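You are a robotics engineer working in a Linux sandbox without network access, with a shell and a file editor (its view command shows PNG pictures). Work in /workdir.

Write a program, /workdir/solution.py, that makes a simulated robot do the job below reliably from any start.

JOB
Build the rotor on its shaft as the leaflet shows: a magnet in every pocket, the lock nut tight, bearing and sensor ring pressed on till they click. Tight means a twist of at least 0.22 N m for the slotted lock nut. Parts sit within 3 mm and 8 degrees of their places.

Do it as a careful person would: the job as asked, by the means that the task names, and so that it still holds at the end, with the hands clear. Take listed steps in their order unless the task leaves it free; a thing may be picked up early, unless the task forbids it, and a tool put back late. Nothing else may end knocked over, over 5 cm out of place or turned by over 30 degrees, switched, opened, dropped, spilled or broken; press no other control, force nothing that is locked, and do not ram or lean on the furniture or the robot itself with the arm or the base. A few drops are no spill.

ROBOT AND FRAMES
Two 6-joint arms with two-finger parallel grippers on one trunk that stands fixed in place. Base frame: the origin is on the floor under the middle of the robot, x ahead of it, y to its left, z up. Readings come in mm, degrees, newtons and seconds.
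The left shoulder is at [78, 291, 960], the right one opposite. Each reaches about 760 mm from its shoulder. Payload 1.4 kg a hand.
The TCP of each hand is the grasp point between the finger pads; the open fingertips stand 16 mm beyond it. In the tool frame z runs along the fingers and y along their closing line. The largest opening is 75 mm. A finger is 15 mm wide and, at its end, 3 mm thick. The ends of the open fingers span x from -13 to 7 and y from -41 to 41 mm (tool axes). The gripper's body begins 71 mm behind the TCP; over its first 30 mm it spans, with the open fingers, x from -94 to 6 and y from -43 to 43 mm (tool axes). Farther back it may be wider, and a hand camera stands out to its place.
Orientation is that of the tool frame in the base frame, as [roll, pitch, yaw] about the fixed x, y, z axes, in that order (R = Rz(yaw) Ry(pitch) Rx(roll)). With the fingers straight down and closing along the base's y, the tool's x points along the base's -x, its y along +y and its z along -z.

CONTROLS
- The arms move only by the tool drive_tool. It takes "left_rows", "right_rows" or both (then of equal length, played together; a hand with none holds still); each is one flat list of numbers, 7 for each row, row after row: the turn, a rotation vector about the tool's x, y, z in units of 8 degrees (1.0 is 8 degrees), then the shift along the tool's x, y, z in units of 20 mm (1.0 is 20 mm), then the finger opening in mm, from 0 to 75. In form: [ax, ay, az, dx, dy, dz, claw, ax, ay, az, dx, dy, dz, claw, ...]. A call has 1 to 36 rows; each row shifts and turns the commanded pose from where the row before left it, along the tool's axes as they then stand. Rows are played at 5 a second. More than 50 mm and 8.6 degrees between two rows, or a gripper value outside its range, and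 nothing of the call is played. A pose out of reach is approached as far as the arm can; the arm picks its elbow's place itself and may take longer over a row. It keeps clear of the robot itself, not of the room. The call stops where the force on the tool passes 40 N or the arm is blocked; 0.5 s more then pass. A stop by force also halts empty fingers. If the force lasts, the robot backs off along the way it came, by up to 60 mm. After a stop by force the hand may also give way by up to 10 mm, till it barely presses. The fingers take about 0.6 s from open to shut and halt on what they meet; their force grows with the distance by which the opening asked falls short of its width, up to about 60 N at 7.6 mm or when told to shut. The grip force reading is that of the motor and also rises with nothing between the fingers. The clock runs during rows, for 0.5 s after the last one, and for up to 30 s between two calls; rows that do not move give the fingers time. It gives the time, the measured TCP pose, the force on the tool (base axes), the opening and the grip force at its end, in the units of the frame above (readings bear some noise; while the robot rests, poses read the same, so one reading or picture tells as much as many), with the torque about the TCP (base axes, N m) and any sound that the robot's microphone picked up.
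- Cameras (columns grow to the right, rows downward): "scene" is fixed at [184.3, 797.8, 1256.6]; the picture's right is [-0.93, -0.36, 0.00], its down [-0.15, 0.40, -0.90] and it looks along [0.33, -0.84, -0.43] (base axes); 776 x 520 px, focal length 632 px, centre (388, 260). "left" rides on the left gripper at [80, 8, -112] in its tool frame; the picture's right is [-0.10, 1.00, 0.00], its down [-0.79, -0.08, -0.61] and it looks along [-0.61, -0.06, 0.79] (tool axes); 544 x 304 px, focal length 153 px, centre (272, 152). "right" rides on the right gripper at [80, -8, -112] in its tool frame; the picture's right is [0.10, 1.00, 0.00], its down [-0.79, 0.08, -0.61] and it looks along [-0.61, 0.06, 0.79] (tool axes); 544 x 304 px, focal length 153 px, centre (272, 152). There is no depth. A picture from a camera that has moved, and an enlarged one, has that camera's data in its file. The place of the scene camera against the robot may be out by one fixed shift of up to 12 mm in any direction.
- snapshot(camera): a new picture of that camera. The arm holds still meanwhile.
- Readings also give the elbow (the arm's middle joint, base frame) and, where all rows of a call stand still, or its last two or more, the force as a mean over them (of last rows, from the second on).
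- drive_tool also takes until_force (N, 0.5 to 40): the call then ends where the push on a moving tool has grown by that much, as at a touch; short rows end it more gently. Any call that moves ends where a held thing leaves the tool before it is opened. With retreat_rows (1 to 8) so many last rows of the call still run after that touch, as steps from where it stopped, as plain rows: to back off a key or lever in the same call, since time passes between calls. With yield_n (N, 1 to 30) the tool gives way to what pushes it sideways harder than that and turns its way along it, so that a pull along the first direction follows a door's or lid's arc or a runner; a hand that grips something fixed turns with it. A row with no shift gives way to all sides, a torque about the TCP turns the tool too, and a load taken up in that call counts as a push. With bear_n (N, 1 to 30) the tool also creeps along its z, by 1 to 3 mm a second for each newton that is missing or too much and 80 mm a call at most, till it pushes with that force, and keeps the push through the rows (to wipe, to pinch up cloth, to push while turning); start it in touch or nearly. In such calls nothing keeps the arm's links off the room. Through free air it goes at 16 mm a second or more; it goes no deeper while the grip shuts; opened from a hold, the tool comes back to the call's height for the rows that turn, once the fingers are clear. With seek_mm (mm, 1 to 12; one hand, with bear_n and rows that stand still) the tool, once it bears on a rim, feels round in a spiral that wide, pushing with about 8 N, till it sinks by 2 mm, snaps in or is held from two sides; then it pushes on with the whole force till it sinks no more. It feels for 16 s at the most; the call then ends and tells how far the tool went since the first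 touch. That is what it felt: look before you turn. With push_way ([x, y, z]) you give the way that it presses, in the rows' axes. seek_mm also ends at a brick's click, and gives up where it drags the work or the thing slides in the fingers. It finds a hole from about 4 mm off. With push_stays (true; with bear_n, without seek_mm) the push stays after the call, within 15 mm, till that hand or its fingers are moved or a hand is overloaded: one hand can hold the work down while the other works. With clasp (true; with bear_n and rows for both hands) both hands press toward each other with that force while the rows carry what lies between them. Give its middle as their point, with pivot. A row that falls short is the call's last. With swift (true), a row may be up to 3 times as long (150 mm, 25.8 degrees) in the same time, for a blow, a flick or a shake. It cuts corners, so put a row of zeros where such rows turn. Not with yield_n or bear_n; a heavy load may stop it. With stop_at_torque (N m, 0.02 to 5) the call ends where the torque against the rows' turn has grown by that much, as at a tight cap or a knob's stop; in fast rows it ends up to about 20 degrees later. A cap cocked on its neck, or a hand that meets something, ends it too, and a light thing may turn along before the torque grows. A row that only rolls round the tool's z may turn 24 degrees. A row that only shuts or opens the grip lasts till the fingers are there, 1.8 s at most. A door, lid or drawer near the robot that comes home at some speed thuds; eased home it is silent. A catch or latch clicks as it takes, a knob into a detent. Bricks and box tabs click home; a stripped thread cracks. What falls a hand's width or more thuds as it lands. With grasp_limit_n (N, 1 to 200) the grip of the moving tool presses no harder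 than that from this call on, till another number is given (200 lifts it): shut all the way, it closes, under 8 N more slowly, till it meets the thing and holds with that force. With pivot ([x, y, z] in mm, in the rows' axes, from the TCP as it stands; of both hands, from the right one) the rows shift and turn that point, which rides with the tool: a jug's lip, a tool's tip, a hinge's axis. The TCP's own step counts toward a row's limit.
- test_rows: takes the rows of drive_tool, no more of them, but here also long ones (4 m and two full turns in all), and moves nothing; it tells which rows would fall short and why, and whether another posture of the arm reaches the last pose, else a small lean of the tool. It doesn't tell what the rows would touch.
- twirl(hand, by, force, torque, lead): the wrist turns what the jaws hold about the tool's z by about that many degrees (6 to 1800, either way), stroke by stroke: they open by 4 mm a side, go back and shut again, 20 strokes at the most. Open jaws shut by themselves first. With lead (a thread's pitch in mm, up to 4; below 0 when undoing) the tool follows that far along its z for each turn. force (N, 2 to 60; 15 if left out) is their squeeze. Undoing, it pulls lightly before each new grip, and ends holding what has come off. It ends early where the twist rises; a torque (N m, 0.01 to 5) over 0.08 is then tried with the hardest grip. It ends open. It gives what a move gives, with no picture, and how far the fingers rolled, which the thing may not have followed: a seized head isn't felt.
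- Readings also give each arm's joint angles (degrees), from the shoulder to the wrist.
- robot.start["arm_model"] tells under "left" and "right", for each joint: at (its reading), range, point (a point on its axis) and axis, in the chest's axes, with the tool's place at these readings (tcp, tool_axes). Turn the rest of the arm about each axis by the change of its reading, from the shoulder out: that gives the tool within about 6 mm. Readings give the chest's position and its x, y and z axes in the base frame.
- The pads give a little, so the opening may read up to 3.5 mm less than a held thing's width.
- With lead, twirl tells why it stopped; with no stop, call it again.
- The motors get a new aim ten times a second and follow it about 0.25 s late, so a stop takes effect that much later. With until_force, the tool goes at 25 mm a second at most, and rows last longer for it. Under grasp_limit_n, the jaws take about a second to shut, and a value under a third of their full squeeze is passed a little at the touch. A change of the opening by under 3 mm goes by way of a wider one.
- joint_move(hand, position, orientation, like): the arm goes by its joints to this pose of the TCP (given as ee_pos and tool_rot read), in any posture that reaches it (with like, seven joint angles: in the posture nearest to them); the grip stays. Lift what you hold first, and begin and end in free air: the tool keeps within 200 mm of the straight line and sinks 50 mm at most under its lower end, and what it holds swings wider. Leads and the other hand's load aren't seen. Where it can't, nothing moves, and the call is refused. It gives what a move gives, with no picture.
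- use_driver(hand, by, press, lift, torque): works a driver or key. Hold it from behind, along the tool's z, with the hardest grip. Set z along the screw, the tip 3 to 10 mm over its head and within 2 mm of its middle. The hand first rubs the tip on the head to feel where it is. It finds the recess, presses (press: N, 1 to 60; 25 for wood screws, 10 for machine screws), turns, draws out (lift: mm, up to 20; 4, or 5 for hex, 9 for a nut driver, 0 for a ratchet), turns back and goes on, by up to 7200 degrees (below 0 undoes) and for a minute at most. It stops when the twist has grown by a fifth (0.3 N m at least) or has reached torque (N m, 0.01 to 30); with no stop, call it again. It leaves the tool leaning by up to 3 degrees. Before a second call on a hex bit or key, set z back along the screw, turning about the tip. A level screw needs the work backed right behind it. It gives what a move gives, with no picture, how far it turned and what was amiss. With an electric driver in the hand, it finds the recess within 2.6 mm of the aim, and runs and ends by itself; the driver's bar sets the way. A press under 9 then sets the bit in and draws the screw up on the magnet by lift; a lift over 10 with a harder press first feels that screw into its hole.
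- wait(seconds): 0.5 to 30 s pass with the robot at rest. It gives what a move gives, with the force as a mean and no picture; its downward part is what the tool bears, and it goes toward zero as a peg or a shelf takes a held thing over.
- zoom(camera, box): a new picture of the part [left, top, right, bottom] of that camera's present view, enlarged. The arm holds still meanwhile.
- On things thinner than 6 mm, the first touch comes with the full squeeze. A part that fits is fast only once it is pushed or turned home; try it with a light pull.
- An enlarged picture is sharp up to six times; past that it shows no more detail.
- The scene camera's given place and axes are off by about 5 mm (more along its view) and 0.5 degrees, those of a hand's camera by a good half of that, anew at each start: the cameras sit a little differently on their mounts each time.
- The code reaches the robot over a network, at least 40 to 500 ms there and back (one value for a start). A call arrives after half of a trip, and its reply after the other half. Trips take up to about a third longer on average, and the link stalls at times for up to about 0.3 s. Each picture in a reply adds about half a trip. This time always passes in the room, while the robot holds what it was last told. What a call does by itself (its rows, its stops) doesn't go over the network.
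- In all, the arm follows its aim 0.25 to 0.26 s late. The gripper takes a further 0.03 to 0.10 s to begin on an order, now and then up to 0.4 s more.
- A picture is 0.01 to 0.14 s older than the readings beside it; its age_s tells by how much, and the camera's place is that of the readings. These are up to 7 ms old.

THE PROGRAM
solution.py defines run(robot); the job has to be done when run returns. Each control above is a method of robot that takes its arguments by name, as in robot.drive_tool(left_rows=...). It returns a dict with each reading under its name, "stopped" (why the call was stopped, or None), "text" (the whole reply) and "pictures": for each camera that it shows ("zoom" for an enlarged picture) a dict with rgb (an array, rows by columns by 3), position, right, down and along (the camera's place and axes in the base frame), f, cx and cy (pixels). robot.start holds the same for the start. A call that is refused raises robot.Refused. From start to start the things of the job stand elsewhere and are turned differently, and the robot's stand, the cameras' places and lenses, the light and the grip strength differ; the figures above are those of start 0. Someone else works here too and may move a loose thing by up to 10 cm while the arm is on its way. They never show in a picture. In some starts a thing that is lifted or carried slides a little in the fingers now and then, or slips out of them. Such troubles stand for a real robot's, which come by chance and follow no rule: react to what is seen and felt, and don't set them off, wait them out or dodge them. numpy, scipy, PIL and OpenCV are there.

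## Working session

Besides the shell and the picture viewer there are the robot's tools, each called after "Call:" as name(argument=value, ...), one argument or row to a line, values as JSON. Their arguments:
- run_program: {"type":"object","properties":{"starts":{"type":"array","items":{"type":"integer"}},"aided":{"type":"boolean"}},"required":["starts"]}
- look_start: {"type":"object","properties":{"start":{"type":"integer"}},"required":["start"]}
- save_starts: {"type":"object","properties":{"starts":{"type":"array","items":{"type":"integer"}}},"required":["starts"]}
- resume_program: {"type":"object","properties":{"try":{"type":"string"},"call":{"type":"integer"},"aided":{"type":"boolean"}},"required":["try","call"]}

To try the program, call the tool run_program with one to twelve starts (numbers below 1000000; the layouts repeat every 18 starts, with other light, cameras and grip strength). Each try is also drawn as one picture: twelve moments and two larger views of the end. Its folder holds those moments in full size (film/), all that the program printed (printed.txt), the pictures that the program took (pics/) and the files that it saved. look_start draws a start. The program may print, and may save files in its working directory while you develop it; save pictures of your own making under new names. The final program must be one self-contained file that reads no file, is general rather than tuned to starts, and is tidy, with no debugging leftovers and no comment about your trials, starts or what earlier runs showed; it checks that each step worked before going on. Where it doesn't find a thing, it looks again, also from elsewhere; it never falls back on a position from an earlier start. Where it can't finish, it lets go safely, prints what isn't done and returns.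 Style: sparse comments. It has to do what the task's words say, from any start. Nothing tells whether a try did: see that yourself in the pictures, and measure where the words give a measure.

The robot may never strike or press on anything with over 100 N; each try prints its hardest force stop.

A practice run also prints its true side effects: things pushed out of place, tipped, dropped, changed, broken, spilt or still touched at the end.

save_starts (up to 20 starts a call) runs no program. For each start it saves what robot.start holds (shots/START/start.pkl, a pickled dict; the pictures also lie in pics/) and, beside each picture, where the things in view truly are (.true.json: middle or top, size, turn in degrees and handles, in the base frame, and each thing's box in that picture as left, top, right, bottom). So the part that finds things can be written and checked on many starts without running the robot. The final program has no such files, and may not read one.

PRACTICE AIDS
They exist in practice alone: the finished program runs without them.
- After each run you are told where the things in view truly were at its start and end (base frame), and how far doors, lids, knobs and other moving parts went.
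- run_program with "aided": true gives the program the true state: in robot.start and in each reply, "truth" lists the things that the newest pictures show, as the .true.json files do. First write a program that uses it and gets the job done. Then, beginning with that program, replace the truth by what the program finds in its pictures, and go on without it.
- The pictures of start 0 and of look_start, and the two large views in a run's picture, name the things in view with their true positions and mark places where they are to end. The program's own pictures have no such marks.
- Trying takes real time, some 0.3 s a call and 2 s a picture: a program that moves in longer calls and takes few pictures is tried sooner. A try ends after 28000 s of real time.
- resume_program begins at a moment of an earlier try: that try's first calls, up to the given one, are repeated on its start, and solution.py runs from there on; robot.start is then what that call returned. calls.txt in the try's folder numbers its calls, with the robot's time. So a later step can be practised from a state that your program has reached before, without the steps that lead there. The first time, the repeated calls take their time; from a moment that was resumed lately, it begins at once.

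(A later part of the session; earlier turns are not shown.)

```bash
cd /workdir && cat src/a_geom.py src/b_shapes.py
```

```text
"""Builds the rotor on its shaft: disc, stack, magnets, stack, magnets, disc, nut, bearing, ring.

Lengths are in mm, angles in degrees. Parts are located by fitting their edges in the pictures.
"""
import itertools
import math

import cv2
import numpy as np
from numpy.linalg import inv, norm
from scipy.optimize import least_squares, linear_sum_assignment
from scipy.spatial import ConvexHull
from scipy.spatial.transform import Rotation

TABLE = 740.0
UP = np.array([0.0, 0.0, 1.0])


def note(*a):
    pass


class Trouble(Exception):
    """A step did not work out."""


# ---------------------------------------------------------------- geometry

def rot_x(a):
    c, s = math.cos(math.radians(a)), math.sin(math.radians(a))
    return np.array([[1, 0, 0], [0, c, -s], [0, s, c]])


def rot_y(a):
    c, s = math.cos(math.radians(a)), math.sin(math.radians(a))
    return np.array([[c, 0, s], [0, 1, 0], [-s, 0, c]])


def rot_z(a):
    c, s = math.cos(math.radians(a)), math.sin(math.radians(a))
    return np.array([[c, -s, 0], [s, c, 0], [0, 0, 1]])


def rot(v):
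    return cv2.Rodrigues(np.radians(np.asarray(v, float)))[0]


def rotvec(R):
    return Rotation.from_matrix(R).as_rotvec(degrees=True)


def frame(p=(0, 0, 0), R=None):
    M = np.eye(4)
    M[:3, 3] = p
    if R is not None:
        M[:3, :3] = R
    return M


def upright(x, y, z, yaw=0.0):
    return frame((x, y, z), rot_z(yaw))


def twist(x):
    return frame(x[:3], rot(x[3:6]))


def untwist(M):
    return np.r_[M[:3, 3], rotvec(M[:3, :3])]


def apply(M, P):
    return np.asarray(P, float) @ M[:3, :3].T + M[:3, 3]


def raised(M, dz):
    return frame((0, 0, dz)) @ M


def yaw_of(M):
    return math.degrees(math.atan2(M[1, 0] - M[0, 1], M[0, 0] + M[1, 1]))


def tilt_of(M):
    return math.degrees(math.acos(min(1.0, M[2, 2])))


def wrap(a, period=360.0):
    return (a + period / 2) % period - period / 2


def between(A, B, t):
    return A @ twist(untwist(inv(A) @ B) * t)


# ---------------------------------------------------------------- kinematics

DOWN = np.diag([-1.0, 1.0, -1.0])
SHOULDER = {"left": np.array([60.0, 300.0, 960.0]), "right": np.array([60.0, -300.0, 960.0])}
WRIST_TO_TCP = np.array([44.0, 0.0, 166.3])
UPPER_ARM, FOREARM, WRIST_LINK = 264.0, np.array([245.0, 0.0, 60.0]), 74.0
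Q_MIN = np.array([-100.0, -88.0, 26.0, -88.0, -88.0, -118.0])
Q_MAX = np.array([100.0, 118.0, 170.0, 88.0, 88.0, 118.0])


def leaning(yaw, lean):
    """Tool axes with a level closing line and the fingers pointing down and towards yaw."""
    return rot_z(yaw) @ DOWN @ rot_y(-lean)


def links(side, q):
    """Shoulder, elbow, first and second wrist joint, and the tool's pose."""
    swing, pitch = rot_z(q[0]), rot_y(q[1] + q[2] + q[3] - 180)
    shoulder = SHOULDER[side] + swing[:, 0] * 20
    elbow = shoulder + swing @ rot_y(q[1])[:, 2] * UPPER_ARM
    knuckle = elbow + swing @ rot_y(q[1] + q[2] - 90) @ FOREARM
    wrist = knuckle - swing @ pitch[:, 2] * WRIST_LINK
    R = swing @ pitch @ rot_x(q[4]) @ rot_z(q[5]) @ DOWN
    return shoulder, elbow, knuckle, wrist, frame(wrist + R @ WRIST_TO_TCP, R)


def forward(side, q):
    return links(side, q)[4]


def inverse(side, M):
    w = M[:3, 3] - M[:3, :3] @ WRIST_TO_TCP - SHOULDER[side]
    swing = math.degrees(math.atan2(w[1], w[0]))
    R = rot_z(-swing) @ M[:3, :3] @ DOWN
    pitch = math.atan2(R[0, 2], R[2, 2])
    x = math.hypot(w[0], w[1]) - 20 + WRIST_LINK * math.sin(pitch)
    z = w[2] + WRIST_LINK * math.cos(pitch)
    fore = math.hypot(FOREARM[0], FOREARM[2])
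    c = (x * x + z * z - UPPER_ARM ** 2 - fore ** 2) / (2 * UPPER_ARM * fore)
    if abs(c) > 1:
        return None
    bend = math.acos(c)
    q2 = math.atan2(x, z) - math.atan2(fore * math.sin(bend), UPPER_ARM + fore * c)
    q3 = bend + math.atan2(FOREARM[2], FOREARM[0])
    q5 = -math.asin(max(-1.0, min(1.0, R[1, 2])))
    q6 = math.atan2(R[1, 0], R[1, 1])
    return np.degrees([math.radians(swing), q2, q3, pitch + math.pi - q2 - q3, q5, q6])


def margin(q):
    return -99.0 if q is None else float(min((q - Q_MIN).min(), (Q_MAX - q).min()))


def bearing_from(side, p):
    d = np.asarray(p)[:2] - SHOULDER[side][:2]
    return math.degrees(math.atan2(d[1], d[0]))


# ---------------------------------------------------------------- shapes
# An edge sample is a point, its direction and its shade: +1 if the side on the left
# (seen from the eye) is the darker one, -1 if it is the lighter one, 0 if that is open.

def circle(r, z, shade=0, centre=(0, 0), step=3.0, gaps=()):
    n = max(10, int(2 * math.pi * r / step))
    a = (np.arange(n) + 0.5) * 360 / n
    for middle, half in gaps:
        a = a[abs(wrap(a - middle)) > half]
    c, s, one = np.cos(np.radians(a)), np.sin(np.radians(a)), np.ones(len(a))
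    return np.c_[centre[0] + r * c, centre[1] + r * s, z * one, -s, c, 0 * one, shade * one]


def line(a, b, shade=0, step=2.5, trim=0.8):
    a, b = np.array(a, float), np.array(b, float)
    length = norm(b - a)
    n = max(2, int(length / step))
    t = np.linspace(trim, length - trim, n)[:, None]
    d = (b - a) / length
    return np.c_[a + t * d, np.tile(d, (n, 1)), np.full(n, shade)]


def outline(points, z, shade=0, step=2.5, trim=0.8, closed=True):
    ends = list(points[1:]) + list(points[:1] if closed else [])
    return np.vstack([line((*a, z), (*b, z), shade, step, trim) for a, b in zip(points, ends)])


def rectangle(x0, x1, y0, y1):
    return [(x0, y0), (x1, y0), (x1, y1), (x0, y1)]


def moved(M, edges):
    return np.c_[apply(M, edges[:, :3]), edges[:, 3:6] @ M[:3, :3].T, edges[:, 6]]


class Cylinder:
    def __init__(self, r, z0, z1, centre=(0, 0)):
        self.r, self.z0, self.z1, self.centre = r, z0, z1, np.array(centre, float)

    def sides(self, eye, step=2.5):
        d = eye[:2] - self.centre
        if norm(d) <= self.r + 1:
            return np.zeros((0, 7))
        a, b = math.atan2(d[1], d[0]), math.acos(self.r / norm(d))
        spots = [self.centre + self.r * np.array([math.cos(a + s * b), math.sin(a + s * b)]) for s in (1, -1)]
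        return np.vstack([line((*p, self.z0), (*p, self.z1), step=step) for p in spots])

    def hides(self, eye, P, grow):
        d, o = P - eye, eye[:2] - self.centre
        a, b = (d[:, :2] ** 2).sum(1) + 1e-9, d[:, :2] @ o
        disc = b * b - a * (o @ o - (self.r + grow) ** 2)
        root = np.sqrt(np.maximum(disc, 0))
        dz = np.where(abs(d[:, 2]) < 1e-9, 1e-9, d[:, 2])
        t0, t1 = (self.z0 - grow - eye[2]) / dz, (self.z1 + grow - eye[2]) / dz
        enter = np.maximum((-b - root) / a, np.minimum(t0, t1))
        leave = np.minimum((-b + root) / a, np.maximum(t0, t1))
        return (disc > 0) & (np.maximum(enter, 0) < np.minimum(leave, 1))

    def points(self):
        levels = np.linspace(self.z0, self.z1, max(2, int((self.z1 - self.z0) / 4) + 1))
        step = min(4.0, self.r / 4 + 0.6)
        rings = [circle(self.r, z, centre=self.centre, step=step) for z in levels]
        rings += [circle(r, self.z1, centre=self.centre, step=5) for r in np.arange(self.r - 5, 1, -6)]
        return np.vstack(rings)[:, :3]


class Hull:
    def __init__(self, corners):
        self.corners = np.array(corners, float)
        self.planes = np.unique(ConvexHull(self.corners).equations.round(5), axis=0)

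    def distance(self, P):
        return (P @ self.planes[:, :3].T + self.planes[:, 3]).max(1)

    def hides(self, eye, P, grow):
        start = self.planes[:, :3] @ eye + self.planes[:, 3] - grow
        rate = (P - eye) @ self.planes[:, :3].T
        rate[abs(rate) < 1e-9] = 1e-9
        t = -start / rate
        return np.where(rate < 0, t, 0).max(1).clip(0) < np.where(rate > 0, t, 1).min(1).clip(max=1)


class Box(Hull):
    def __init__(self, xs, ys, zs):
        super().__init__(list(itertools.product(xs, ys, zs)))
        self.spans = xs, ys, zs

    def points(self):
        step = max(2.5, norm(np.ptp(self.corners, axis=0)) / 30)
        axes = [np.linspace(a, b, max(2, int((b - a) / step) + 1)) for a, b in self.spans]
        P = np.array(list(itertools.product(*axes)))
        return P[self.distance(P) > -1e-3]


class Shape:
    def __init__(self, edges, solids, round_solids=(), symmetry=0):
        self.fixed, self.solids, self.round_solids = np.vstack(edges), list(solids), list(round_solids)
        self.symmetry = symmetry
        self._cloud = None

    def edges(self, eye):
        E = np.vstack([self.fixed] + [c.sides(eye) for c in self.round_solids])
        return E[~self.hides(eye, E[:, :3], -0.12)]

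    def hides(self, eye, P, grow):
        hidden = np.zeros(len(P), bool)
        for solid in self.solids:
            hidden |= solid.hides(eye, P, grow)
        return hidden

    def cloud(self):
        if self._cloud is None:
            self._cloud = np.vstack([s.points() for s in self.solids])
        return self._cloud


def round_part(radius, height, edges, symmetry, gaps=(), step=3.0):
    body = Cylinder(radius, 0, height)
    rims = [circle(radius, z, gaps=gaps, step=step) for z in (0, height)]
    shape = Shape(rims + edges, [body], [body], symmetry)
    shape.radius, shape.height = radius, height
    return shape


def keyed_bore(z):
    slot = [(8.8, -2.37), (11.75, -2.37), (11.75, 2.37), (8.8, 2.37)]
    return [circle(9.1, z, 1, step=2, gaps=[(0, 19)]), outline(slot, z, 1, 0.7, 0.5, closed=False)]


def pocket_rims(z):
    rim = outline(rectangle(18.76, 24.21, -8.72, 8.72), z, 1, 1.8)
    return [moved(upright(0, 0, 0, a), rim) for a in POCKET_ANGLES]


def nut_slots():
    slot = outline([(14.8, 2), (12.6, 2), (12.6, -2), (14.8, -2)], 11, 0, 0.8, 0.5, closed=False)
    flanks = [line((14.85, y, 0), (14.85, y, 11), step=2) for y in (-2, 2)]
    return [moved(upright(0, 0, 0, a), np.vstack([slot] + flanks)) for a in range(0, 360, 90)]


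def make_magnet():
    x, y, z = MAGNET_SIZE / [2, 2, 1]
    corners = rectangle(-x, x, -y, y)
    edges = [outline(corners, h, 0, 0.9, 1.0) for h in (0, z)] + [line((*c, 0), (*c, z), 0, 1.0, 1.0) for c in corners]
    shape = Shape(edges, [Box((-x, x), (-y, y), (0, z))], symmetry=180)
    shape.height = z
    return shape


def make_tray():
    rim = outline(rectangle(-42, 42, -70.5, 70.5), TRAY_HEIGHT, -1, 3.0, 6.0)
    shape = Shape([rim], [Box((-42, 42), (-70.5, 70.5), (0, TRAY_HEIGHT))], symmetry=180)
    shape.radius, shape.height = 60.0, TRAY_HEIGHT
    return shape


def make_fixture():
    """The bolted base with the shaft; its x points along the key."""
    base, boss, collar = Cylinder(56, 0, 14), Cylinder(21.7, 14, 38), Cylinder(14, 46, 50)
    shaft = [Cylinder(8.7, 38, 116), Cylinder(7.5, 116, 131), Cylinder(5.8, 131, 142), Cylinder(4.35, 142, 154)]
    bolts = [Cylinder(3.9, 14, 17.7, rot_z(a)[:2, 0] * 44) for a in range(45, 360, 90)]
    edges = [circle(56, 14, step=4), circle(56, 0, step=6), circle(21.7, 14), circle(14, 46), circle(4.35, 154, step=1.5)]
    edges += [circle(b.r, z, centre=b.centre, step=1.5) for b in bolts for z in (b.z0, b.z1)]
    key = Box((8, 11.3), (-2, 2), (50, 113))
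    shape = Shape(edges, [base, boss, collar, key] + shaft + bolts, [base, boss] + shaft, 90)
    shape.radius, shape.height = 56.0, 14.0
    return shape


POCKET_ANGLES = range(30, 360, 60)
POCKET_RADIUS = 21.48
MAGNET_SIZE = np.array([4.6, 16.6, 24.0])
TRAY_HEIGHT = 11.0
TRAY_SLOTS = [frame((x, y, 4)) for x in (-24, 24) for y in (-48, 0, 48)]
SHAFT_TOP = 154.0
FIXTURE = make_fixture()
SHAPES = {
    "disc": round_part(29, 8, keyed_bore(8), 360),
    "stack": round_part(29, 26, keyed_bore(26) + pocket_rims(26), 360),
    "nut": round_part(15, 11, [circle(8.2, 11, 1, step=1.5)] + nut_slots(), 90,
                      [(a, 10) for a in range(0, 360, 90)], 1.5),
    "bearing": round_part(16, 10, [circle(12.8, 10, 1, step=2), circle(8.7, 10, -1, step=2),
                                   circle(6, 10, 1, step=2)], 0, step=2),
    "ring": round_part(17, 10, [circle(4.5, 10, 1, step=0.8)], 0, step=1.5),
    "magnet": make_magnet(),
    "tray": make_tray(),
}

FINGER_EDGE, FINGER_TIP = 6.5, 16.0
FINGER_PROFILE = [(16.0, 2.82), (-11.26, 7.62), (-35.0, 17.45), (-58.0, 26.0)]


def finger_hulls(sign):
    def section(z, thick):
        back = -5.85 - 0.88 * (FINGER_TIP - z)
        return [(x, sign * d, z) for x, d in ((FINGER_EDGE, 0), (FINGER_EDGE, thick), (back, 0), (back, 3.0 + thick / 4))]
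    return [Hull(section(*a) + section(*b)) for a, b in zip(FINGER_PROFILE, FINGER_PROFILE[1:])]


FINGERS = {sign: finger_hulls(sign) for sign in (-1, 1)}
HAND_BODY = [Box((-94, 10), (-48, 48), (-101, -58)), Box((-76, -12), (-34, 34), (-200, -101)),
             Box((-12, 80), (-16, 16), (-135, -108)), Box((66, 108), (-22, 22), (-142, -102))]
MOUNT = {"left": frame((80, 8, -111.3), rot((-28.47, -31.37, 91.78))),
         "right": frame((80, -8, -111.3), rot((-30.56, -27.75, 81.12)))}


class HandShape:
    def __init__(self, width, boxes=2):
        self.width, self.boxes = width, boxes
        self.pieces = [(h, np.array([0, s * width / 2, 0])) for s in (-1, 1) for h in FINGERS[s]]
        self.body = [(h, np.zeros(3)) for h in HAND_BODY]

    def edges(self, eye):
        lines = []
        for s in (-1, 1):
            ridge = [(FINGER_EDGE, s * (self.width / 2 + d), z) for z, d in FINGER_PROFILE[:3]]
            inner = s * (self.width / 2 + 0.07)
            lines += [line(a, b, step=1.5) for a, b in zip(ridge, ridge[1:])]
            lines.append(line((FINGER_EDGE, inner, FINGER_TIP), ridge[0], step=0.4, trim=0.6))
            if self.width > 50:
                heel = (-5.85, inner, FINGER_TIP)
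                lines.append(line((FINGER_EDGE, inner, FINGER_TIP), heel, step=1.2, trim=2.5))
                lines.append(line(heel, (-32.25, s * (self.width / 2 + 1), -14), step=2, trim=3))
        return np.vstack(lines)

    def hides(self, eye, P, grow):
        hidden = np.zeros(len(P), bool)
        for hull, shift in self.pieces + self.body[:self.boxes]:
            hidden |= hull.hides(eye - shift, P - shift, grow)
        return hidden

    def corners(self):
        return np.vstack([h.corners + shift for h, shift in self.pieces + self.body])
```

```bash
cd /workdir && cat src/c_vision.py src/e_arm.py
```

```text
# ---------------------------------------------------------------- vision

class View:
    """A picture with its camera's pose and the things known to block it."""

    def __init__(self, picture, camera=None):
        self.rgb = np.asarray(picture["rgb"], np.float32)
        self.f, self.centre = float(picture["f"]), np.array([picture["cx"], picture["cy"]], float)
        if camera is None:
            camera = frame(picture["position"], np.array([picture[k] for k in ("right", "down", "along")]).T)
        self.camera = camera
        self.size = np.array(self.rgb.shape[1::-1])
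        self.blockers = []
        self._responses = None

    def project(self, P):
        X = apply(inv(self.camera), P)
        return X[..., :2] / np.maximum(X[..., 2:], 1e-3) * self.f + self.centre

    def inside(self, uv, border=3):
        return ((uv > border) & (uv < self.size - border)).all(-1)

    def sample(self, image, uv):
        grid = (np.atleast_3d(uv) if uv.ndim == 3 else uv[None]).astype(np.float32) - 0.5
        out = cv2.remap(image, grid[..., 0], grid[..., 1], cv2.INTER_LINEAR, borderMode=cv2.BORDER_REPLICATE)
        return out if uv.ndim == 3 else out[0]

    def blocked(self, P, blockers, grow=0.8):
        hidden = np.zeros(len(P), bool)
        for shape, M in blockers:
            back = inv(M)
            hidden |= shape.hides(apply(back, self.camera[:3, 3]), apply(back, P), grow)
        return hidden

    def responses(self):
        """How strongly each pixel looks like an edge, for eight directions."""
        if self._responses is None:
            soft = cv2.GaussianBlur(self.rgb, (0, 0), 1.0)
            gx, gy = cv2.Sobel(soft, -1, 1, 0) / 8, cv2.Sobel(soft, -1, 0, 1) / 8
            xx, xy, yy = (gx * gx).sum(2), (gx * gy).sum(2), (gy * gy).sum(2)
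            power = xx + yy + 1e-6
            strength = power / (power + (1.0 + 0.03 * soft.mean(2)) ** 2)
            maps = []
            for a in np.arange(8) * math.pi / 8:
                c, s = math.cos(a), math.sin(a)
                maps.append(strength * ((xx * c * c + 2 * xy * c * s + yy * s * s) / power) ** 5)
            maps = np.array(maps, np.float32)
            self._responses = [cv2.GaussianBlur(m, (0, 0), 1.3) for m in maps - 0.5 * maps.mean(0)]
        return self._responses

    def trace(self, shape, M, blockers=()):
        """The shape's visible edge samples: points, pixels, normals, shades and Jacobians."""
        K = inv(self.camera) @ M
        E = shape.edges(inv(K)[:3, 3])
        X, D = apply(K, E[:, :3]), E[:, 3:6] @ K[:3, :3].T
        depth = np.maximum(X[:, 2:], 1e-3)
        uv = X[:, :2] / depth * self.f + self.centre
        along = D[:, :2] - X[:, :2] / depth * D[:, 2:]
        length = norm(along, axis=1)
        keep = self.inside(uv) & (X[:, 2] > 10) & (length > 0.2)
        keep[keep] = ~self.blocked(apply(M, E[keep, :3]), list(self.blockers) + list(blockers))
        E, X, uv, along = E[keep], X[keep], uv[keep], along[keep] / length[keep, None]
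        n = np.c_[-along[:, 1], along[:, 0]]
        a = (np.c_[n, -(n * X[:, :2]).sum(1) / X[:, 2]] * self.f / X[:, 2:]) @ K[:3, :3]
        return uv, n, E[:, 6], np.c_[a, np.radians(np.cross(E[:, :3], a))]

    def nearest_edges(self, uv, n, shade, reach):
        """Offset along each normal to the likeliest edge, and a weight for it."""
        s = np.arange(-reach - 1.5, reach + 1.6, 0.5)
        spots = uv[:, None] + s[None, :, None] * n[:, None]
        t = np.c_[n[:, 1], -n[:, 0]][:, None] * 1.3
        profile = sum(self.sample(self.rgb, spots + k * t) for k in (-1, 0, 1)) / 3
        step = profile[:, 4:] - profile[:, :-4]
        g = norm(step, axis=2)
        a, b, c = g[:, :-2], g[:, 1:-1], g[:, 2:]
        valid = (b >= a) & (b >= c) & (step[:, 1:-1].sum(2) * shade[:, None] >= 0)
        s = s[3:-3]
        i = np.argmax(valid * np.sqrt(b) * np.exp(-0.7 * (s / reach) ** 2), 1)
        k = np.arange(len(uv))
        a, b, c = a[k, i], b[k, i], c[k, i]
        offset = s[i] + np.clip((a - c) / (2 * (a - 2 * b + c) - 1e-6), -1, 1) * 0.5
        floor = 4.0 + 0.06 * profile.mean((1, 2))
        return offset, valid[k, i] * b * b / (b * b + floor * floor)


class Fit:
    def __init__(self, pose, info, score, count):
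        self.pose, self.info, self.score, self.count = pose, info, score, count


def prior_info(sigma):
    sigma = np.asarray(sigma, float)
    return np.diag(sigma ** -2.0) if sigma.ndim == 1 else inv(sigma)


def refine(views, shape, start, prior, sigma, blockers=(), reaches=(5, 3, 2, 2)):
    """Pulls the shape's edges onto those of the pictures, held near the prior pose."""
    M, held = start, prior_info(sigma)
    info, score, count = np.zeros((6, 6)), 0.0, 0
    for reach in reaches:
        rows = []
        for view in views:
            uv, n, shade, J = view.trace(shape, M, blockers)
            if len(uv):
                rows.append(np.c_[J, np.array(view.nearest_edges(uv, n, shade, reach)).T])
        if sum(map(len, rows)) < 12:
            return Fit(start, np.zeros((6, 6)), 0.0, 0)
        rows = np.vstack(rows)
        J, offset, weight = rows[:, :6], rows[:, 6], rows[:, 7]
        away, x = untwist(inv(prior) @ M), np.zeros(6)
        trust = min(1.0, 60 / len(J)) / (0.12 * reach) ** 2
        for scale in (0.6, 0.4, 0.3, 0.2, 0.2):
            w = trust * weight / (1 + ((offset - J @ x) / (scale * reach)) ** 2)
            info = J.T @ (J * w[:, None])
            x = np.linalg.solve(info + held, J.T @ (w * offset) - held @ away)
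        M = M @ twist(x)
        score, count = float((weight * np.exp(-(offset - J @ x) ** 2)).mean()), len(J)
    return Fit(M, info, score, count)


def best_shift(view, shape, M, span, blockers):
    """Slides the shape across the line of sight, by up to span mm, to where its edges match best."""
    uv, n, _, _ = view.trace(shape, M, blockers)
    if len(uv) < 12:
        return -1.0, M
    pick = np.linspace(0, len(uv) - 1, min(len(uv), 160)).astype(int)
    depth = np.clip(apply(inv(view.camera), apply(M, [0, 0, getattr(shape, "height", 0)]))[2], 30, None)
    r = int(np.clip(span * view.f / depth, 2, 110))
    maps = view.responses()
    total = np.zeros((2 * r + 1, 2 * r + 1), np.float32)
    bins = np.round(np.arctan2(n[pick, 1], n[pick, 0]) * 8 / math.pi).astype(int) % 8
    for (u, v), k in zip(uv[pick].astype(int), bins):
        patch = maps[k][max(v - r, 0):v + r + 1, max(u - r, 0):u + r + 1]
        top, left = max(r - v, 0), max(r - u, 0)
        total[top:top + patch.shape[0], left:left + patch.shape[1]] += patch
    axis = np.linspace(-1, 1, 2 * r + 1) ** 2
    total *= 1 - 0.08 * (axis[:, None] + axis)
    v, u = np.unravel_index(total.argmax(), total.shape)
    shift = view.camera[:3, :2] @ [u - r, v - r] * depth / view.f
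    return total.max() / len(pick), frame(shift) @ M


def locate(view, shape, prior, sigma, span, variants=None, blockers=(), keep=3):
    """Searches round the prior pose (and variants of it, in its own axes) and refines the best."""
    variants = [np.eye(4)] if variants is None else variants
    rough = sorted(((*best_shift(view, shape, prior @ V, span, blockers), i) for i, V in enumerate(variants)),
                   key=lambda r: -r[0])[:keep]
    fits = [refine([view], shape, M, prior @ variants[i], sigma, blockers, (7, 5, 3, 2, 2)) for _, M, i in rough]
    _, M, i = rough[0]
    fits.append(refine([view], shape, M, prior @ variants[i], sigma, blockers, (14, 10, 7, 5, 3, 2, 2)))
    return max(fits, key=lambda f: f.score)


def turns(period, step):
    return [upright(0, 0, 0, a) for a in np.arange(-period / 2, period / 2, step)] if period else None


# ---------------------------------------------------------------- one arm

PLAY = np.array([0.18, 0.0, 0.0, 0.06, 0.16, 0.18])
FRICTION_LAG = np.array([0.35, 1.25, 1.1, 0.9, 0.8, 0.85])
STIFFNESS = np.array([1.4, 1.4, 1.4, 0.175, 0.175, 0.175])  # N m per degree
USUAL_SAG = np.array([0.0, 0.0, 0.2, 0.4, 0.35, 0.0])  # degrees per N m
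PARK = np.array([0.0, -12.0, 100.0, 75.0, 0.0, 0.0])


def jacobian(side, q):
    """Shift (mm) and turn (degrees) of the tool, in base axes, for one degree of each joint."""
    shoulder, elbow, knuckle, wrist, M = links(side, q)
    swing = rot_z(q[0])
    axes = np.array([UP, swing[:, 1], swing[:, 1], swing[:, 1],
                     swing @ rot_y(q[1] + q[2] + q[3] - 180)[:, 0], -M[:3, 2]])
    pivots = np.array([SHOULDER[side], shoulder, elbow, knuckle, wrist, wrist])
    return np.vstack([np.radians(np.cross(axes, M[:3, 3] - pivots)).T, axes.T])


def torques(side, q, force):
    """Joint torques (N m) from a force at the TCP."""
    return np.degrees(jacobian(side, q)[:3].T @ force) / 1000


def own_weight(side, q):
    """Rough joint torques (N m) from the arm's own weight."""
    shoulder, elbow, knuckle, wrist, M = links(side, q)
    out, across = rot_z(q[0])[:, 0], rot_z(q[0])[:, 1]
    hand = apply(M, [-40, 0, -100])
    masses = [((shoulder + elbow) / 2, 1.0), ((elbow + knuckle) / 2, 1.0), ((knuckle + wrist) / 2, 0.5), (hand, 0.8)]
    pitch = [sum(m * (c - p) @ out for c, m in masses[i:]) for i, p in enumerate((shoulder, elbow, knuckle))]
    roll = -0.8 * ((hand - wrist) @ across) * math.cos(math.radians(q[1] + q[2] + q[3] - 180))
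    return np.array([0, *pitch, roll, 0]) * 9.81e-3


class Arm:
    """Tracks what was commanded, where the links truly are, and how friction makes them trail."""

    def __init__(self, robot, side):
        self.robot, self.side = robot, side
        self.errors = np.zeros(18)
        self.mount = MOUNT[side]
        self.lag = {1: FRICTION_LAG.copy(), -1: FRICTION_LAG.copy()}
        self.play, self.way = np.zeros(6), np.ones(6)
        self.opening, self.weight = 75.0, 0.0
        self.held, self.grip = None, None
        self.q = None
        self.read(robot.start)
        self.aim = self.q.copy()

    def read(self, reply):
        R = Rotation.from_euler("xyz", reply[self.side + "_tool_rot"], degrees=True).as_matrix()
        q = inverse(self.side, frame(reply[self.side + "_ee_pos"], R))
        if q is not None:
            if self.q is not None:
                self.play = np.clip(self.play + q - self.q, -PLAY, PLAY)
            self.q = q
        self.width = reply[self.side + "_gripper_width"]
        self.reply = reply
        return reply

    @property
    def joints(self):
        return self.q - self.play

    def bend(self, q, errors):
        return errors[:6] + (USUAL_SAG + errors[6:12]) * own_weight(self.side, q)

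    def pose_at(self, q, errors=None):
        errors = self.errors if errors is None else errors
        return forward(self.side, q + self.bend(q, errors)) @ twist(errors[12:])

    @property
    def pose(self):
        return self.pose_at(self.joints)

    def solve(self, M):
        true = inverse(self.side, M @ inv(twist(self.errors[12:])))
        if true is None:
            return None
        return true - self.bend(true - self.bend(true, self.errors), self.errors)

    def blockers(self):
        """The hand and the links, as they hide things from another camera."""
        joints = links(self.side, self.joints + self.bend(self.joints, self.errors))[:4]
        shapes = [(HandShape(self.width, 4), self.pose)]
        for a, b in itertools.pairwise(joints):
            R = Rotation.align_vectors([b - a], [UP])[0].as_matrix()
            shapes.append((Cylinder(48, -35, norm(b - a) + 35), frame(a, R)))
        return shapes

    def sag(self, q):
        return torques(self.side, q, -UP * self.weight) / STIFFNESS

    def send(self, aims, openings=None, **options):
        """Commands these joint angles, one row each."""
        openings = [self.opening] * len(aims) if openings is None else openings
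        rows, last = [], self.aim
        for aim, opening in zip(aims, openings):
            aim = np.clip(aim, Q_MIN - [0, 0, 8, 0, 0, 0], Q_MAX)
            step = untwist(inv(forward(self.side, last)) @ forward(self.side, aim))
            n = max(1, math.ceil(norm(step[:3]) / 47), math.ceil(norm(step[3:]) / 8.2))
            for a, b in itertools.pairwise(np.linspace(last, aim, n + 1)):
                step = untwist(inv(forward(self.side, a)) @ forward(self.side, b))
                rows.append([*(step[3:] / 8), *(step[:3] / 20), opening])
            last = aim
        self.aim, self.opening = last, openings[-1]
        for i in range(0, len(rows), 36):
            flat = [float(x) for row in rows[i:i + 36] for x in row]
            reply = self.read(self.robot.drive_tool(**{self.side + "_rows": flat}, **options))
            if reply["stopped"] or "out of reach" in reply["text"]:
                self.aim = self.q - self.sag(self.q)
                return False
        return True

    def lead(self, path, moving=True):
        """Commands that make the links follow a path of joint angles in spite of friction and play."""
        aims, last = [], self.joints
        slack = self.aim - self.q + self.sag(self.q)
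        way, stirred = self.way.copy(), np.zeros(6, bool)
        for q in path:
            go = (abs(q - last) > 0.02) & moving
            way, last, stirred = np.where(go, np.sign(q - last), way), np.where(go, q, last), stirred | go
            lag = np.where(way > 0, self.lag[1], self.lag[-1])
            lag = np.where(abs(q - self.joints) < 0.5, np.maximum(lag, way * slack), lag)
            aims.append(np.where(stirred, q + way * (PLAY + lag) - self.sag(q), self.aim))
        self.way = way
        return aims

    def follow(self, path, speed=40.0, moving=True, learn=True, **options):
        """Moves through these joint angles, easing in and out; speed is in mm per row."""
        path = np.vstack([self.joints, path])
        poses = [forward(self.side, q) for q in path]
        steps = [untwist(inv(a) @ b) for a, b in itertools.pairwise(poses)]
        marks = np.cumsum([0] + [max(norm(s[:3]) / speed, norm(s[3:]) / 7.5, 1e-6) for s in steps])
        n = math.ceil(1.4 * marks[-1]) + 1
        t = np.arange(1, n + 1) / n
        t = (0.2 * t + 0.8 * t * t * (3 - 2 * t)) * marks[-1]
        before = self.q
        aims = self.lead(np.array([np.interp(t, marks, column) for column in path.T]).T, moving)
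        done = self.send(aims + aims[-1:] * 2, **options)
        if done and learn:
            trail = (self.aim - self.q + self.sag(self.q)) * self.way
            for j in np.flatnonzero((self.q - before) * self.way > 0.25):
                lag = self.lag[self.way[j]]
                lag[j] += 0.3 * np.clip(trail[j] - lag[j], -0.5, 0.5)
        return done

    def line(self, goal):
        """Joint angles along the straight way from here to this pose."""
        start = self.pose
        step = untwist(inv(start) @ goal)
        n = max(1, math.ceil(norm(step[:3]) / 6), math.ceil(norm(step[3:]) / 4))
        path = [self.solve(between(start, goal, k / n)) for k in range(1, n + 1)]
        if min(map(margin, path)) < 0:
            raise Trouble("a pose is out of reach")
        return path

    def move(self, goal, speed=15.0, **options):
        return self.follow(self.line(goal), speed, **options)

    def trim(self, point, miss, turn=0.0):
        """A small correction of a point on the tool: by the wrist, and by the shoulder for the height."""
        J = jacobian(self.side, self.joints)
        J[:3] += np.radians(np.cross(J[3:].T, self.pose[:3, :3] @ point)).T
        moving = np.array([False, abs(miss[2]) > 0.8, False, True, True, True])
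        weight = np.array([1, 1, 1 if moving[1] else 0.1, 0.1, 0.1, 0.5])
        step = np.zeros(6)
        step[moving] = np.linalg.lstsq(J[:, moving] * weight[:, None], np.r_[miss, 0, 0, turn] * weight, rcond=None)[0]
        return self.follow([self.joints + step], moving=moving & (abs(step) > [0, 0, 0, 0.025, 0.035, 0.15]), learn=False)

    def jump(self, q):
        """Goes to these joint angles by an absolute command, after which the command is known again."""
        M = forward(self.side, q)
        angles = Rotation.from_matrix(M[:3, :3]).as_euler("xyz", degrees=True)
        self.robot.joint_move(hand=self.side, position=M[:3, 3].tolist(), orientation=angles.tolist())
        self.aim = np.array(q, float)
        self.read(self.robot.wait(seconds=0.8))

    def fingers(self, opening, limit=None):
        options = {} if limit is None else {"grasp_limit_n": limit}
        self.send([self.aim] * 3, [float(opening)] * 3, **options)
```

```bash
cd /workdir && cat src/d_survey.py src/f_job.py
```

```text
# ---------------------------------------------------------------- finding things on the table

TINTS = {"table": (0, 0), "gold": (0.44, -0.40), "orange": (0.45, -0.16), "blue": (0.17, 0.42),
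         "cream": (0.32, -0.11), "white": (0.32, -0.04), "steel": (0.24, 0.07)}
LOOKS = {"fixture": (["orange"], 30, 52, 14), "tray": (["cream", "white"], 0, 40, 11), "disc": (["gold"], 13, 27, 8),
         "stack": (["steel", "white"], 0, 27, 26), "ring": (["blue"], 6, 15, 10),
         "nut": (["steel", "white"], 8, 14, 11), "bearing": (["steel", "white"], 7, 15, 10)}
CELL = 2.0
GRID = np.stack(np.meshgrid(np.arange(200, 860, CELL), np.arange(-700, 700, CELL), indexing="ij"), -1)
LEAFLET_HALF, LEAFLET_SLOPE = 211.0, np.array([0.5, 0.0, 0.866])


def tint_map(view):
    """For each pixel the index of its tint, judged against the table's colour."""
    logs = np.log(cv2.GaussianBlur(view.rgb, (0, 0), 0.7) + 8)
    chroma = np.dstack([logs[..., 0] - logs[..., 1], logs[..., 2] - logs[..., 1]])
    green = chroma[(chroma[..., 0] < -0.1) & (abs(chroma[..., 1] - 0.07) < 0.22)]
    if len(green) < 200:
        return np.full(chroma.shape[:2], -1, np.float32)
    chroma = chroma - np.median(green, 0)
    tints = np.argmin([norm(chroma - tint, axis=2) for tint in TINTS.values()], 0).astype(np.float32)
    light, bare = logs.mean(2), tinted(tints, ["table"])
    around = cv2.blur(light * bare, (41, 41)) / (cv2.blur(bare, (41, 41)) + 1e-6)
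    tints[(bare > 0) & (light < around - 0.45)] = list(TINTS).index("steel")
    return tints


def tinted(tints, names):
    return np.isin(tints, [list(TINTS).index(n) for n in names]).astype(np.float32)


def annulus_mean(plan, inner, outer):
    k = np.arange(-int(outer / CELL), int(outer / CELL) + 1) * CELL
    r = np.hypot(*np.meshgrid(k, k))
    kernel = ((r >= inner) & (r <= outer)).astype(np.float32)
    return cv2.filter2D(plan, -1, kernel / kernel.sum(), borderType=cv2.BORDER_CONSTANT)


def candidates(view, tints, kind, most=4):
    """Places on the table where the colours suit this kind of thing, likeliest first."""
    names, inner, outer, height = LOOKS[kind]
    uv = view.project(np.dstack([GRID, np.full(GRID.shape[:2], TABLE + height)]))
    seen = view.inside(uv, 1)
    own, bare = (view.sample(tinted(tints, n), uv) * seen for n in (names, ["table"]))
    reach = 84 if kind == "tray" else outer + 6
    score = annulus_mean(own, inner, outer) * (0.15 + 0.85 * annulus_mean(bare, reach, reach + 10))
    places = []
    while len(places) < most and score.max() > 0.27:
        spot = GRID[np.unravel_index(score.argmax(), score.shape)]
        places.append(spot)
        score[norm(GRID - spot, axis=2) < 1.8 * outer + 10] = 0
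    return places


def find_leaflet(views):
    """The pose of the leaflet's foot line, x pointing backwards, and how well it fits."""
    def face(s, t):
        return LEAFLET_SLOPE * t + [0, s, 0]

    across, heights = np.linspace(-1, 1, 12) * (LEAFLET_HALF - 8), (10, 35, 60, 85, 110)
    white = [face(s, 7) for s in across] + [face(k * (LEAFLET_HALF - 6), t) for k in (-1, 1) for t in heights]
    bare = [(-7, s, 0) for s in across] + [face(k * (LEAFLET_HALF + 7), t) for k in (-1, 1) for t in heights]
    probes, sign = np.array(white + bare), np.repeat([1, -1], len(white))
    best, best_score = np.array([700.0, 0.0, 0.0]), 0.0
    for blur, ranges in ((2.5, (np.arange(-160, 161, 10), np.arange(-450, 451, 15), np.arange(-48, 49, 4))),
                         (1.0, (np.arange(-12, 13, 2), np.arange(-18, 19, 3), np.arange(-4, 4.1, 0.5)))):
        masks = [cv2.GaussianBlur(tinted(t, ["white", "cream"]) - tinted(t, ["table"]), (0, 0), blur) for _, t in views]
        spots = np.array([(best[0] + x, best[1] + y, TABLE) for x in ranges[0] for y in ranges[1]])
        results = []
        for yaw in best[2] + ranges[2]:
            P = spots[:, None] + probes @ rot_z(yaw).T
            score = np.zeros(len(spots))
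            for (view, _), mask in zip(views, masks):
                uv = view.project(P)
                score += (view.sample(mask, uv) * view.inside(uv) * sign).mean(1) / len(views)
            results.append((score.max(), *spots[score.argmax(), :2], yaw))
        best_score, *best = max(results)
    return upright(best[0], best[1], TABLE, best[2]), best_score


class Leaflet:
    face = Hull([LEAFLET_SLOPE * t + [x, s * LEAFLET_HALF, 0] for t, x in ((0, 0), (305, 0), (0, 190)) for s in (-1, 1)])

    def hides(self, eye, P, grow):
        return self.face.hides(eye, P, grow)


# ---------------------------------------------------------------- the bench

NEEDED = {"tray": 2, "stack": 2, "disc": 2, "bearing": 1, "ring": 1, "nut": 1}
LEAST_SCORE = {"ring": 0.5, "tray": 0.8}
FLAT = [20, 20, 2, 0.7, 0.7, 20]


class Part:
    def __init__(self, kind, pose):
        self.kind, self.pose = kind, pose
        self.shape = FIXTURE if kind == "fixture" else SHAPES[kind]
        self.built = kind == "fixture"
        self.tray, self.slot = None, None

    @property
    def spot(self):
        return self.pose[:2, 3]

    def outer_points(self):
        return apply(self.pose, self.shape.cloud()[::7])


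def levelled(M, z=TABLE):
    return upright(M[0, 3], M[1, 3], z, yaw_of(M))


def zoom_box(view, points, most=6.0):
    uv = view.project(points)
    low, high = uv.min(0), uv.max(0)
    half = view.size / 2 * np.clip(((high - low) / view.size).max(), 1 / most, 1)
    middle = np.clip((low + high) / 2, half, view.size - half)
    return [float(x) for x in (*(middle - half), *(middle + half))]


def padded(points, pad):
    return np.vstack([points + pad * d for d in np.vstack([np.eye(3), -np.eye(3)])])


class Bench:
    """What stands where, and the two arms that work on it."""

    def __init__(self, robot):
        self.robot = robot
        self.arms = {side: Arm(robot, side) for side in SHOULDER}
        self.lens = {name: View(picture) for name, picture in robot.start["pictures"].items()}
        u, _, vt = np.linalg.svd(self.lens["scene"].camera[:3, :3])
        self.lens["scene"].camera[:3, :3] = u @ vt
        self.parts, self.fixture, self.leaflet = [], None, None

    def all(self, kind, built=False):
        return [p for p in self.parts if p.kind == kind and p.built == built]

    def standing(self):
        held = [arm.held for arm in self.arms.values()]
        return [p for p in self.parts if p not in held]

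    # ---- looking

    def look(self, camera, points=None, most=6.0):
        """A picture from this camera, enlarged on the given points."""
        lens, arm = self.lens[camera], self.arms.get(camera)
        if arm:
            lens.camera = arm.pose @ arm.mount
        if points is None:
            picture = self.robot.snapshot(camera=camera)["pictures"][camera]
        else:
            picture = self.robot.zoom(camera=camera, box=zoom_box(lens, points, most))["pictures"]["zoom"]
        view = View(picture, lens.camera.copy())
        if arm:
            view.blockers.append((HandShape(arm.width), arm.pose))
        for other in self.arms.values():
            if other is not arm:
                view.blockers += other.blockers()
        if self.leaflet is not None:
            view.blockers.append((Leaflet(), self.leaflet))
        return view

    def blockers(self, *but):
        return [(p.shape, p.pose) for p in self.parts if p not in but]

    def identify(self, camera, kind, spot):
        """Takes a close look at a place, and gives the part if one of this kind lies there."""
        part = Part(kind, upright(*spot, TABLE))
        view = self.look(camera, padded(part.outer_points(), 25), 4)
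        sigma = [25, 25, 3 if self.leaflet is not None else 10, 1, 1, 10]
        fit = locate(view, part.shape, part.pose, sigma, 16, turns(part.shape.symmetry, 6), self.blockers(), 6)
        part.pose = fit.pose
        whole = len(part.shape.edges(apply(inv(fit.pose), view.camera[:3, 3])))
        if fit.score < LEAST_SCORE.get(kind, 0.62) or fit.count < (0.85 if kind == "tray" else 0.6) * whole:
            return None
        if kind == "nut" and locate(view, SHAPES["bearing"], fit.pose, sigma, 4).score > fit.score:
            return None
        others = [p for p in self.standing() if p.kind != "magnet"]
        return None if any(norm(p.spot - part.spot) < p.shape.radius + 8 for p in others) else part

    def search(self, camera, kinds):
        """Adds those missing parts of these kinds that this camera shows."""
        view = self.look(camera)
        tints = tint_map(view)
        for kind in kinds:
            for spot in candidates(view, tints, kind, 5):
                if sum(p.kind == kind for p in self.parts) >= NEEDED.get(kind, 1):
                    break
                if view.blocked(np.array([[*spot, TABLE + LOOKS[kind][3]]]), view.blockers + self.blockers()).any():
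                    continue
                if any(norm(p.spot - spot) < 25 for p in self.parts if p.kind != "magnet"):
                    continue
                part = self.identify(camera, kind, spot)
                if part:
                    part.pose = part.pose if kind == "fixture" else levelled(part.pose)
                    self.parts.append(part)
        return view, tints

    def missing(self):
        return [kind for kind, n in NEEDED.items() if sum(p.kind == kind for p in self.parts) < n]

    def viewpoints(self):
        """Moves the arms from one lookout to the next, giving the camera that has a new view."""
        yield "scene"
        for x, y, z, yaw in ((330, 200, 1010, -25), (330, 380, 1010, 20), (480, 200, 960, 0), (430, 60, 990, -10),
                             (470, 380, 940, -45)):
            for side, sign in (("left", 1), ("right", -1)):
                arm = self.arms[side]
                q = arm.solve(frame((x, y * sign, z), leaning(yaw * sign, 0 if x < 400 else 15)))
                if margin(q) > 2 and not arm.held:
                    self.travel(arm, q, 0)
                    yield side
            yield "scene"

    def survey(self):
        for arm in self.arms.values():
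            arm.jump(self.park_joints(arm))
        for camera in self.viewpoints():
            self.search(camera, ["fixture"])
            if self.parts:
                break
        else:
            raise Trouble("the fixture was not found")
        self.fixture = self.parts[0]
        views = self.calibrate()
        views.append(self.look("scene"))
        self.leaflet, _ = find_leaflet([(view, tint_map(view)) for view in views])
        for camera in self.viewpoints():
            self.search(camera, self.missing())
            if not self.missing():
                break
        else:
            raise Trouble("not found: " + ", ".join(self.missing()))
        for tray in self.all("tray"):
            for slot in TRAY_SLOTS:
                magnet = Part("magnet", tray.pose @ slot)
                magnet.tray, magnet.slot = tray, slot
                self.parts.append(magnet)

    # ---- calibration

    def calibrate_mount(self, arm):
        """Finds the camera's place on the hand from the sight of the open fingers."""
        hand = HandShape(arm.width)
        view = self.look(arm.side, padded(apply(arm.pose, [(0, -50, 16), (0, 50, 16), (0, 0, -35)]), 8), 3)
        view.blockers = []
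        fit = locate(view, hand, arm.pose, [5, 5, 5, 0.4, 0.4, 0.4], 12)
        if fit.score > 0.7:
            arm.mount = inv(fit.pose) @ view.camera
        return fit.score > 0.7

    def lookouts(self, arm):
        centre = self.fixture.pose[:3, 3]
        out = bearing_from(arm.side, centre)
        for turn, lean, z, near in ((0, 0, 990, 230), (50, 15, 950, 90), (75, 25, 960, 70), (0, 40, 935, 70),
                                    (-70, 25, 960, 70), (-35, 10, 945, 110), (15, 5, 900, 180)):
            for back in range(near, 300, 15):
                p = centre - rot_z(out + turn / 2)[:, 0] * back
                q = arm.solve(frame((p[0], p[1], z), leaning(out + turn, lean)))
                if margin(q) > 3:
                    yield q
                    break

    def calibrate(self):
        """Fits each arm's joint errors, and the fixture's pose, to views of the fixture."""
        sightings, close_views, wide_views = [], [], []
        first = self.fixture.pose[:3, 3].copy()
        self.fixture.pose = levelled(self.fixture.pose)
        tilts = [twist([0, 0, 0, a, b, 0]) for a in (-4, -2, 0, 2, 4) for b in (-4, -2, 0, 2, 4)]
        for arm in self.arms.values():
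            arm.fingers(75)
            calibrated = False
            for k, q in enumerate(list(self.lookouts(arm))):
                self.travel(arm, q)
                calibrated = calibrated or self.calibrate_mount(arm)
                if k == 0:
                    wide_views.append((arm, arm.joints, self.look(arm.side)))
                pad = 50 if k < 2 else 20
                view = self.look(arm.side, padded(self.fixture.outer_points(), pad), 3)
                fit = locate(view, FIXTURE, self.fixture.pose, [20, 20, 20, 4, 4, 10], pad + 10, turns(90, 6))
                fit = locate(view, FIXTURE, fit.pose, [20, 20, 20, 4, 4, 10], 8, tilts, keep=4)
                if fit.score > 0.65 and calibrated:
                    sightings.append((arm, arm.joints, inv(arm.pose) @ fit.pose))
                    close_views.append((view, fit.pose))
                    self.adjust(sightings, first[:2])
            if sum(s[0] is arm for s in sightings) < 3:
                raise Trouble(f"the {arm.side} camera gets no clear view of the fixture")
        self.fixture.pose = self.fixture.pose @ upright(0, 0, 0, self.key_turn(close_views))
        self.park(arm)
        view = self.look("scene", padded(self.fixture.outer_points(), 30), 4)
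        fit = locate(view, FIXTURE, self.fixture.pose, [12, 12, 12, 0.5, 0.5, 0.5], 25)
        if fit.score > 0.65 and fit.count > 150:
            self.lens["scene"].camera[:3, 3] += (self.fixture.pose - fit.pose)[:3, 3]
        for arm, q, view in wide_views:
            view.camera = arm.pose_at(q) @ arm.mount
        return [view for _, _, view in wide_views]

    def adjust(self, sightings, rough_spot):
        spread = np.repeat([2.5, 0.15, 0.7, 0.25], [6, 6, 3, 3])
        arms = list(self.arms.values())

        def misfit(x):
            errors = dict(zip(arms, x[3:].reshape(2, 18)))
            rows = [(x[:2] - rough_spot) / 15] + [e / spread for e in errors.values()]
            for arm, q, seen in sightings:
                d = untwist(inv(upright(x[0], x[1], TABLE, x[2])) @ arm.pose_at(q, errors[arm]) @ seen)
                d[5] = wrap(d[5], 90)
                rows.append(d / [0.6, 0.6, 0.5, 0.15, 0.15, 0.2])
            return np.concatenate(rows)

        start = np.r_[self.fixture.spot, yaw_of(self.fixture.pose), arms[0].errors, arms[1].errors]
        x = least_squares(misfit, start, loss="soft_l1", max_nfev=15).x
        self.fixture.pose = upright(x[0], x[1], TABLE, x[2])
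        arms[0].errors, arms[1].errors = x[3:].reshape(2, 18)

    def key_turn(self, close_views):
        """Which of the four gaps between the bolts the shaft's black key faces."""
        darkness = {turn: [0.4] for turn in (0, 90, 180, 270)}
        key = np.array([(10.2, 0, z) for z in range(60, 106, 5)])
        for view, seen in close_views:
            base = apply(seen, circle(33, 14)[:, :3])
            light = np.median(view.sample(view.rgb, view.project(base)))
            for turn, marks in darkness.items():
                M = seen @ upright(0, 0, 0, turn - 90 * round(wrap(yaw_of(seen) - yaw_of(self.fixture.pose)) / 90))
                P = apply(M, key)
                P = P[~view.blocked(P, view.blockers + [(Cylinder(8.7, 38, 116), M)], 0.6)]
                if len(P) > 3:
                    marks.append(np.mean(view.sample(view.rgb, view.project(P)).mean(1) < 0.4 * light))
        return max(darkness, key=lambda turn: np.mean(darkness[turn]))

    # ---- getting about

    def obstacles(self, *but):
        clouds = [apply(p.pose, p.shape.cloud()) for p in self.standing() if p not in but]
        if self.leaflet is not None:
            rim = [LEAFLET_SLOPE * t + [0, s * LEAFLET_HALF, 0] for s in (-1, 1) for t in range(0, 306, 8)]
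            clouds.append(apply(self.leaflet, rim))
        return np.vstack(clouds) if clouds else np.zeros((0, 3))

    def clearance(self, M, width, cloud, load=None):
        """Room between the hand at this pose and the things; the hand's body counts as 5 mm larger."""
        hand = HandShape(width)
        P = apply(inv(M), cloud)
        P = P[(abs(P - [0, 0, -85]) < [130, 90, 145]).all(1)]
        room = [25.0]
        if len(P):
            room += [hull.distance(P - shift).min() for hull, shift in hand.pieces]
            room += [hull.distance(P).min() - 5 for hull, _ in hand.body]
        corners = apply(M, hand.corners())
        room.append(corners[-32:, 2].min() - TABLE - 5)
        if load is not None:
            carried = apply(M, load)
            corners = np.vstack([corners, carried])
            if len(P):
                room.append(norm(P[:, None] - load[None], axis=2).min() - 5)
        if self.leaflet is not None:
            room.append(Leaflet.face.distance(apply(inv(self.leaflet), corners)).min() - 3)
        return min(room)

    def park_joints(self, arm):
        return PARK + [35 if arm.side == "left" else -35, 0, 0, 0, 0, 0]

    def park(self, arm):
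        if abs(arm.joints - self.park_joints(arm)).max() > 6:
            self.follow_route(arm, self.park_joints(arm))

    def travel(self, arm, goal, opening=None):
        """Takes the arm through free air to these joint angles, with the other one out of the way."""
        for other in self.arms.values():
            if other is not arm:
                self.park(other)
        if opening is not None:
            arm.opening = float(opening)
        self.follow_route(arm, goal)

    def follow_route(self, arm, goal):
        def lifted(q, z):
            p = arm.pose_at(q)[:3, 3] - SHOULDER[arm.side]
            return q - [0, max(0.0, math.degrees((z - SHOULDER[arm.side][2] - p[2]) / norm(p))), 0, 0, 0, 0]

        def drawn_in(q):
            return np.r_[q[0], PARK[1:4], q[4:]]

        start, cloud = arm.joints, self.obstacles()
        load = apply(arm.grip, arm.held.shape.cloud()[::23]) if arm.held else None
        width = max(arm.width, arm.opening)

        def room(q):
            M = arm.pose_at(q)
            return min(self.clearance(M, width, cloud, load), M[2, 3] - TABLE - 20)

        routes = [[goal]] + [[lifted(start, z), lifted(goal, z), goal] for z in (860, 950, 1010)]
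        routes += [[lifted(start, z), drawn_in(start), drawn_in(goal), lifted(goal, z), goal] for z in (950, 0)]
        ends, best = (room(start), room(goal)), None
        for route in routes:
            path = [q for a, b in itertools.pairwise([start] + route)
                    for q in np.linspace(a, b, int(abs((b - a) * [1, 1, 0.7, 0.5, 0.4, 0.3]).max() / 1.5) + 2)[1:]]
            places = np.array([forward(arm.side, q)[:3, 3] for q in [start] + path])
            gone = np.cumsum(norm(np.diff(places, axis=0), axis=1))
            wanted = np.minimum(20, np.minimum(ends[0] + 0.15 * gone, ends[1] + 0.15 * (gone[-1] - gone))) - 2
            spare = min(room(q) - w for q, w in zip(path, wanted))
            if best is None or spare > best[0]:
                best = spare, path
            if spare >= 0:
                break
        if not arm.follow(best[1]):
            arm.jump(lifted(arm.q, 960))
            raise Trouble(f"the {arm.side} arm was stopped on its way")
```

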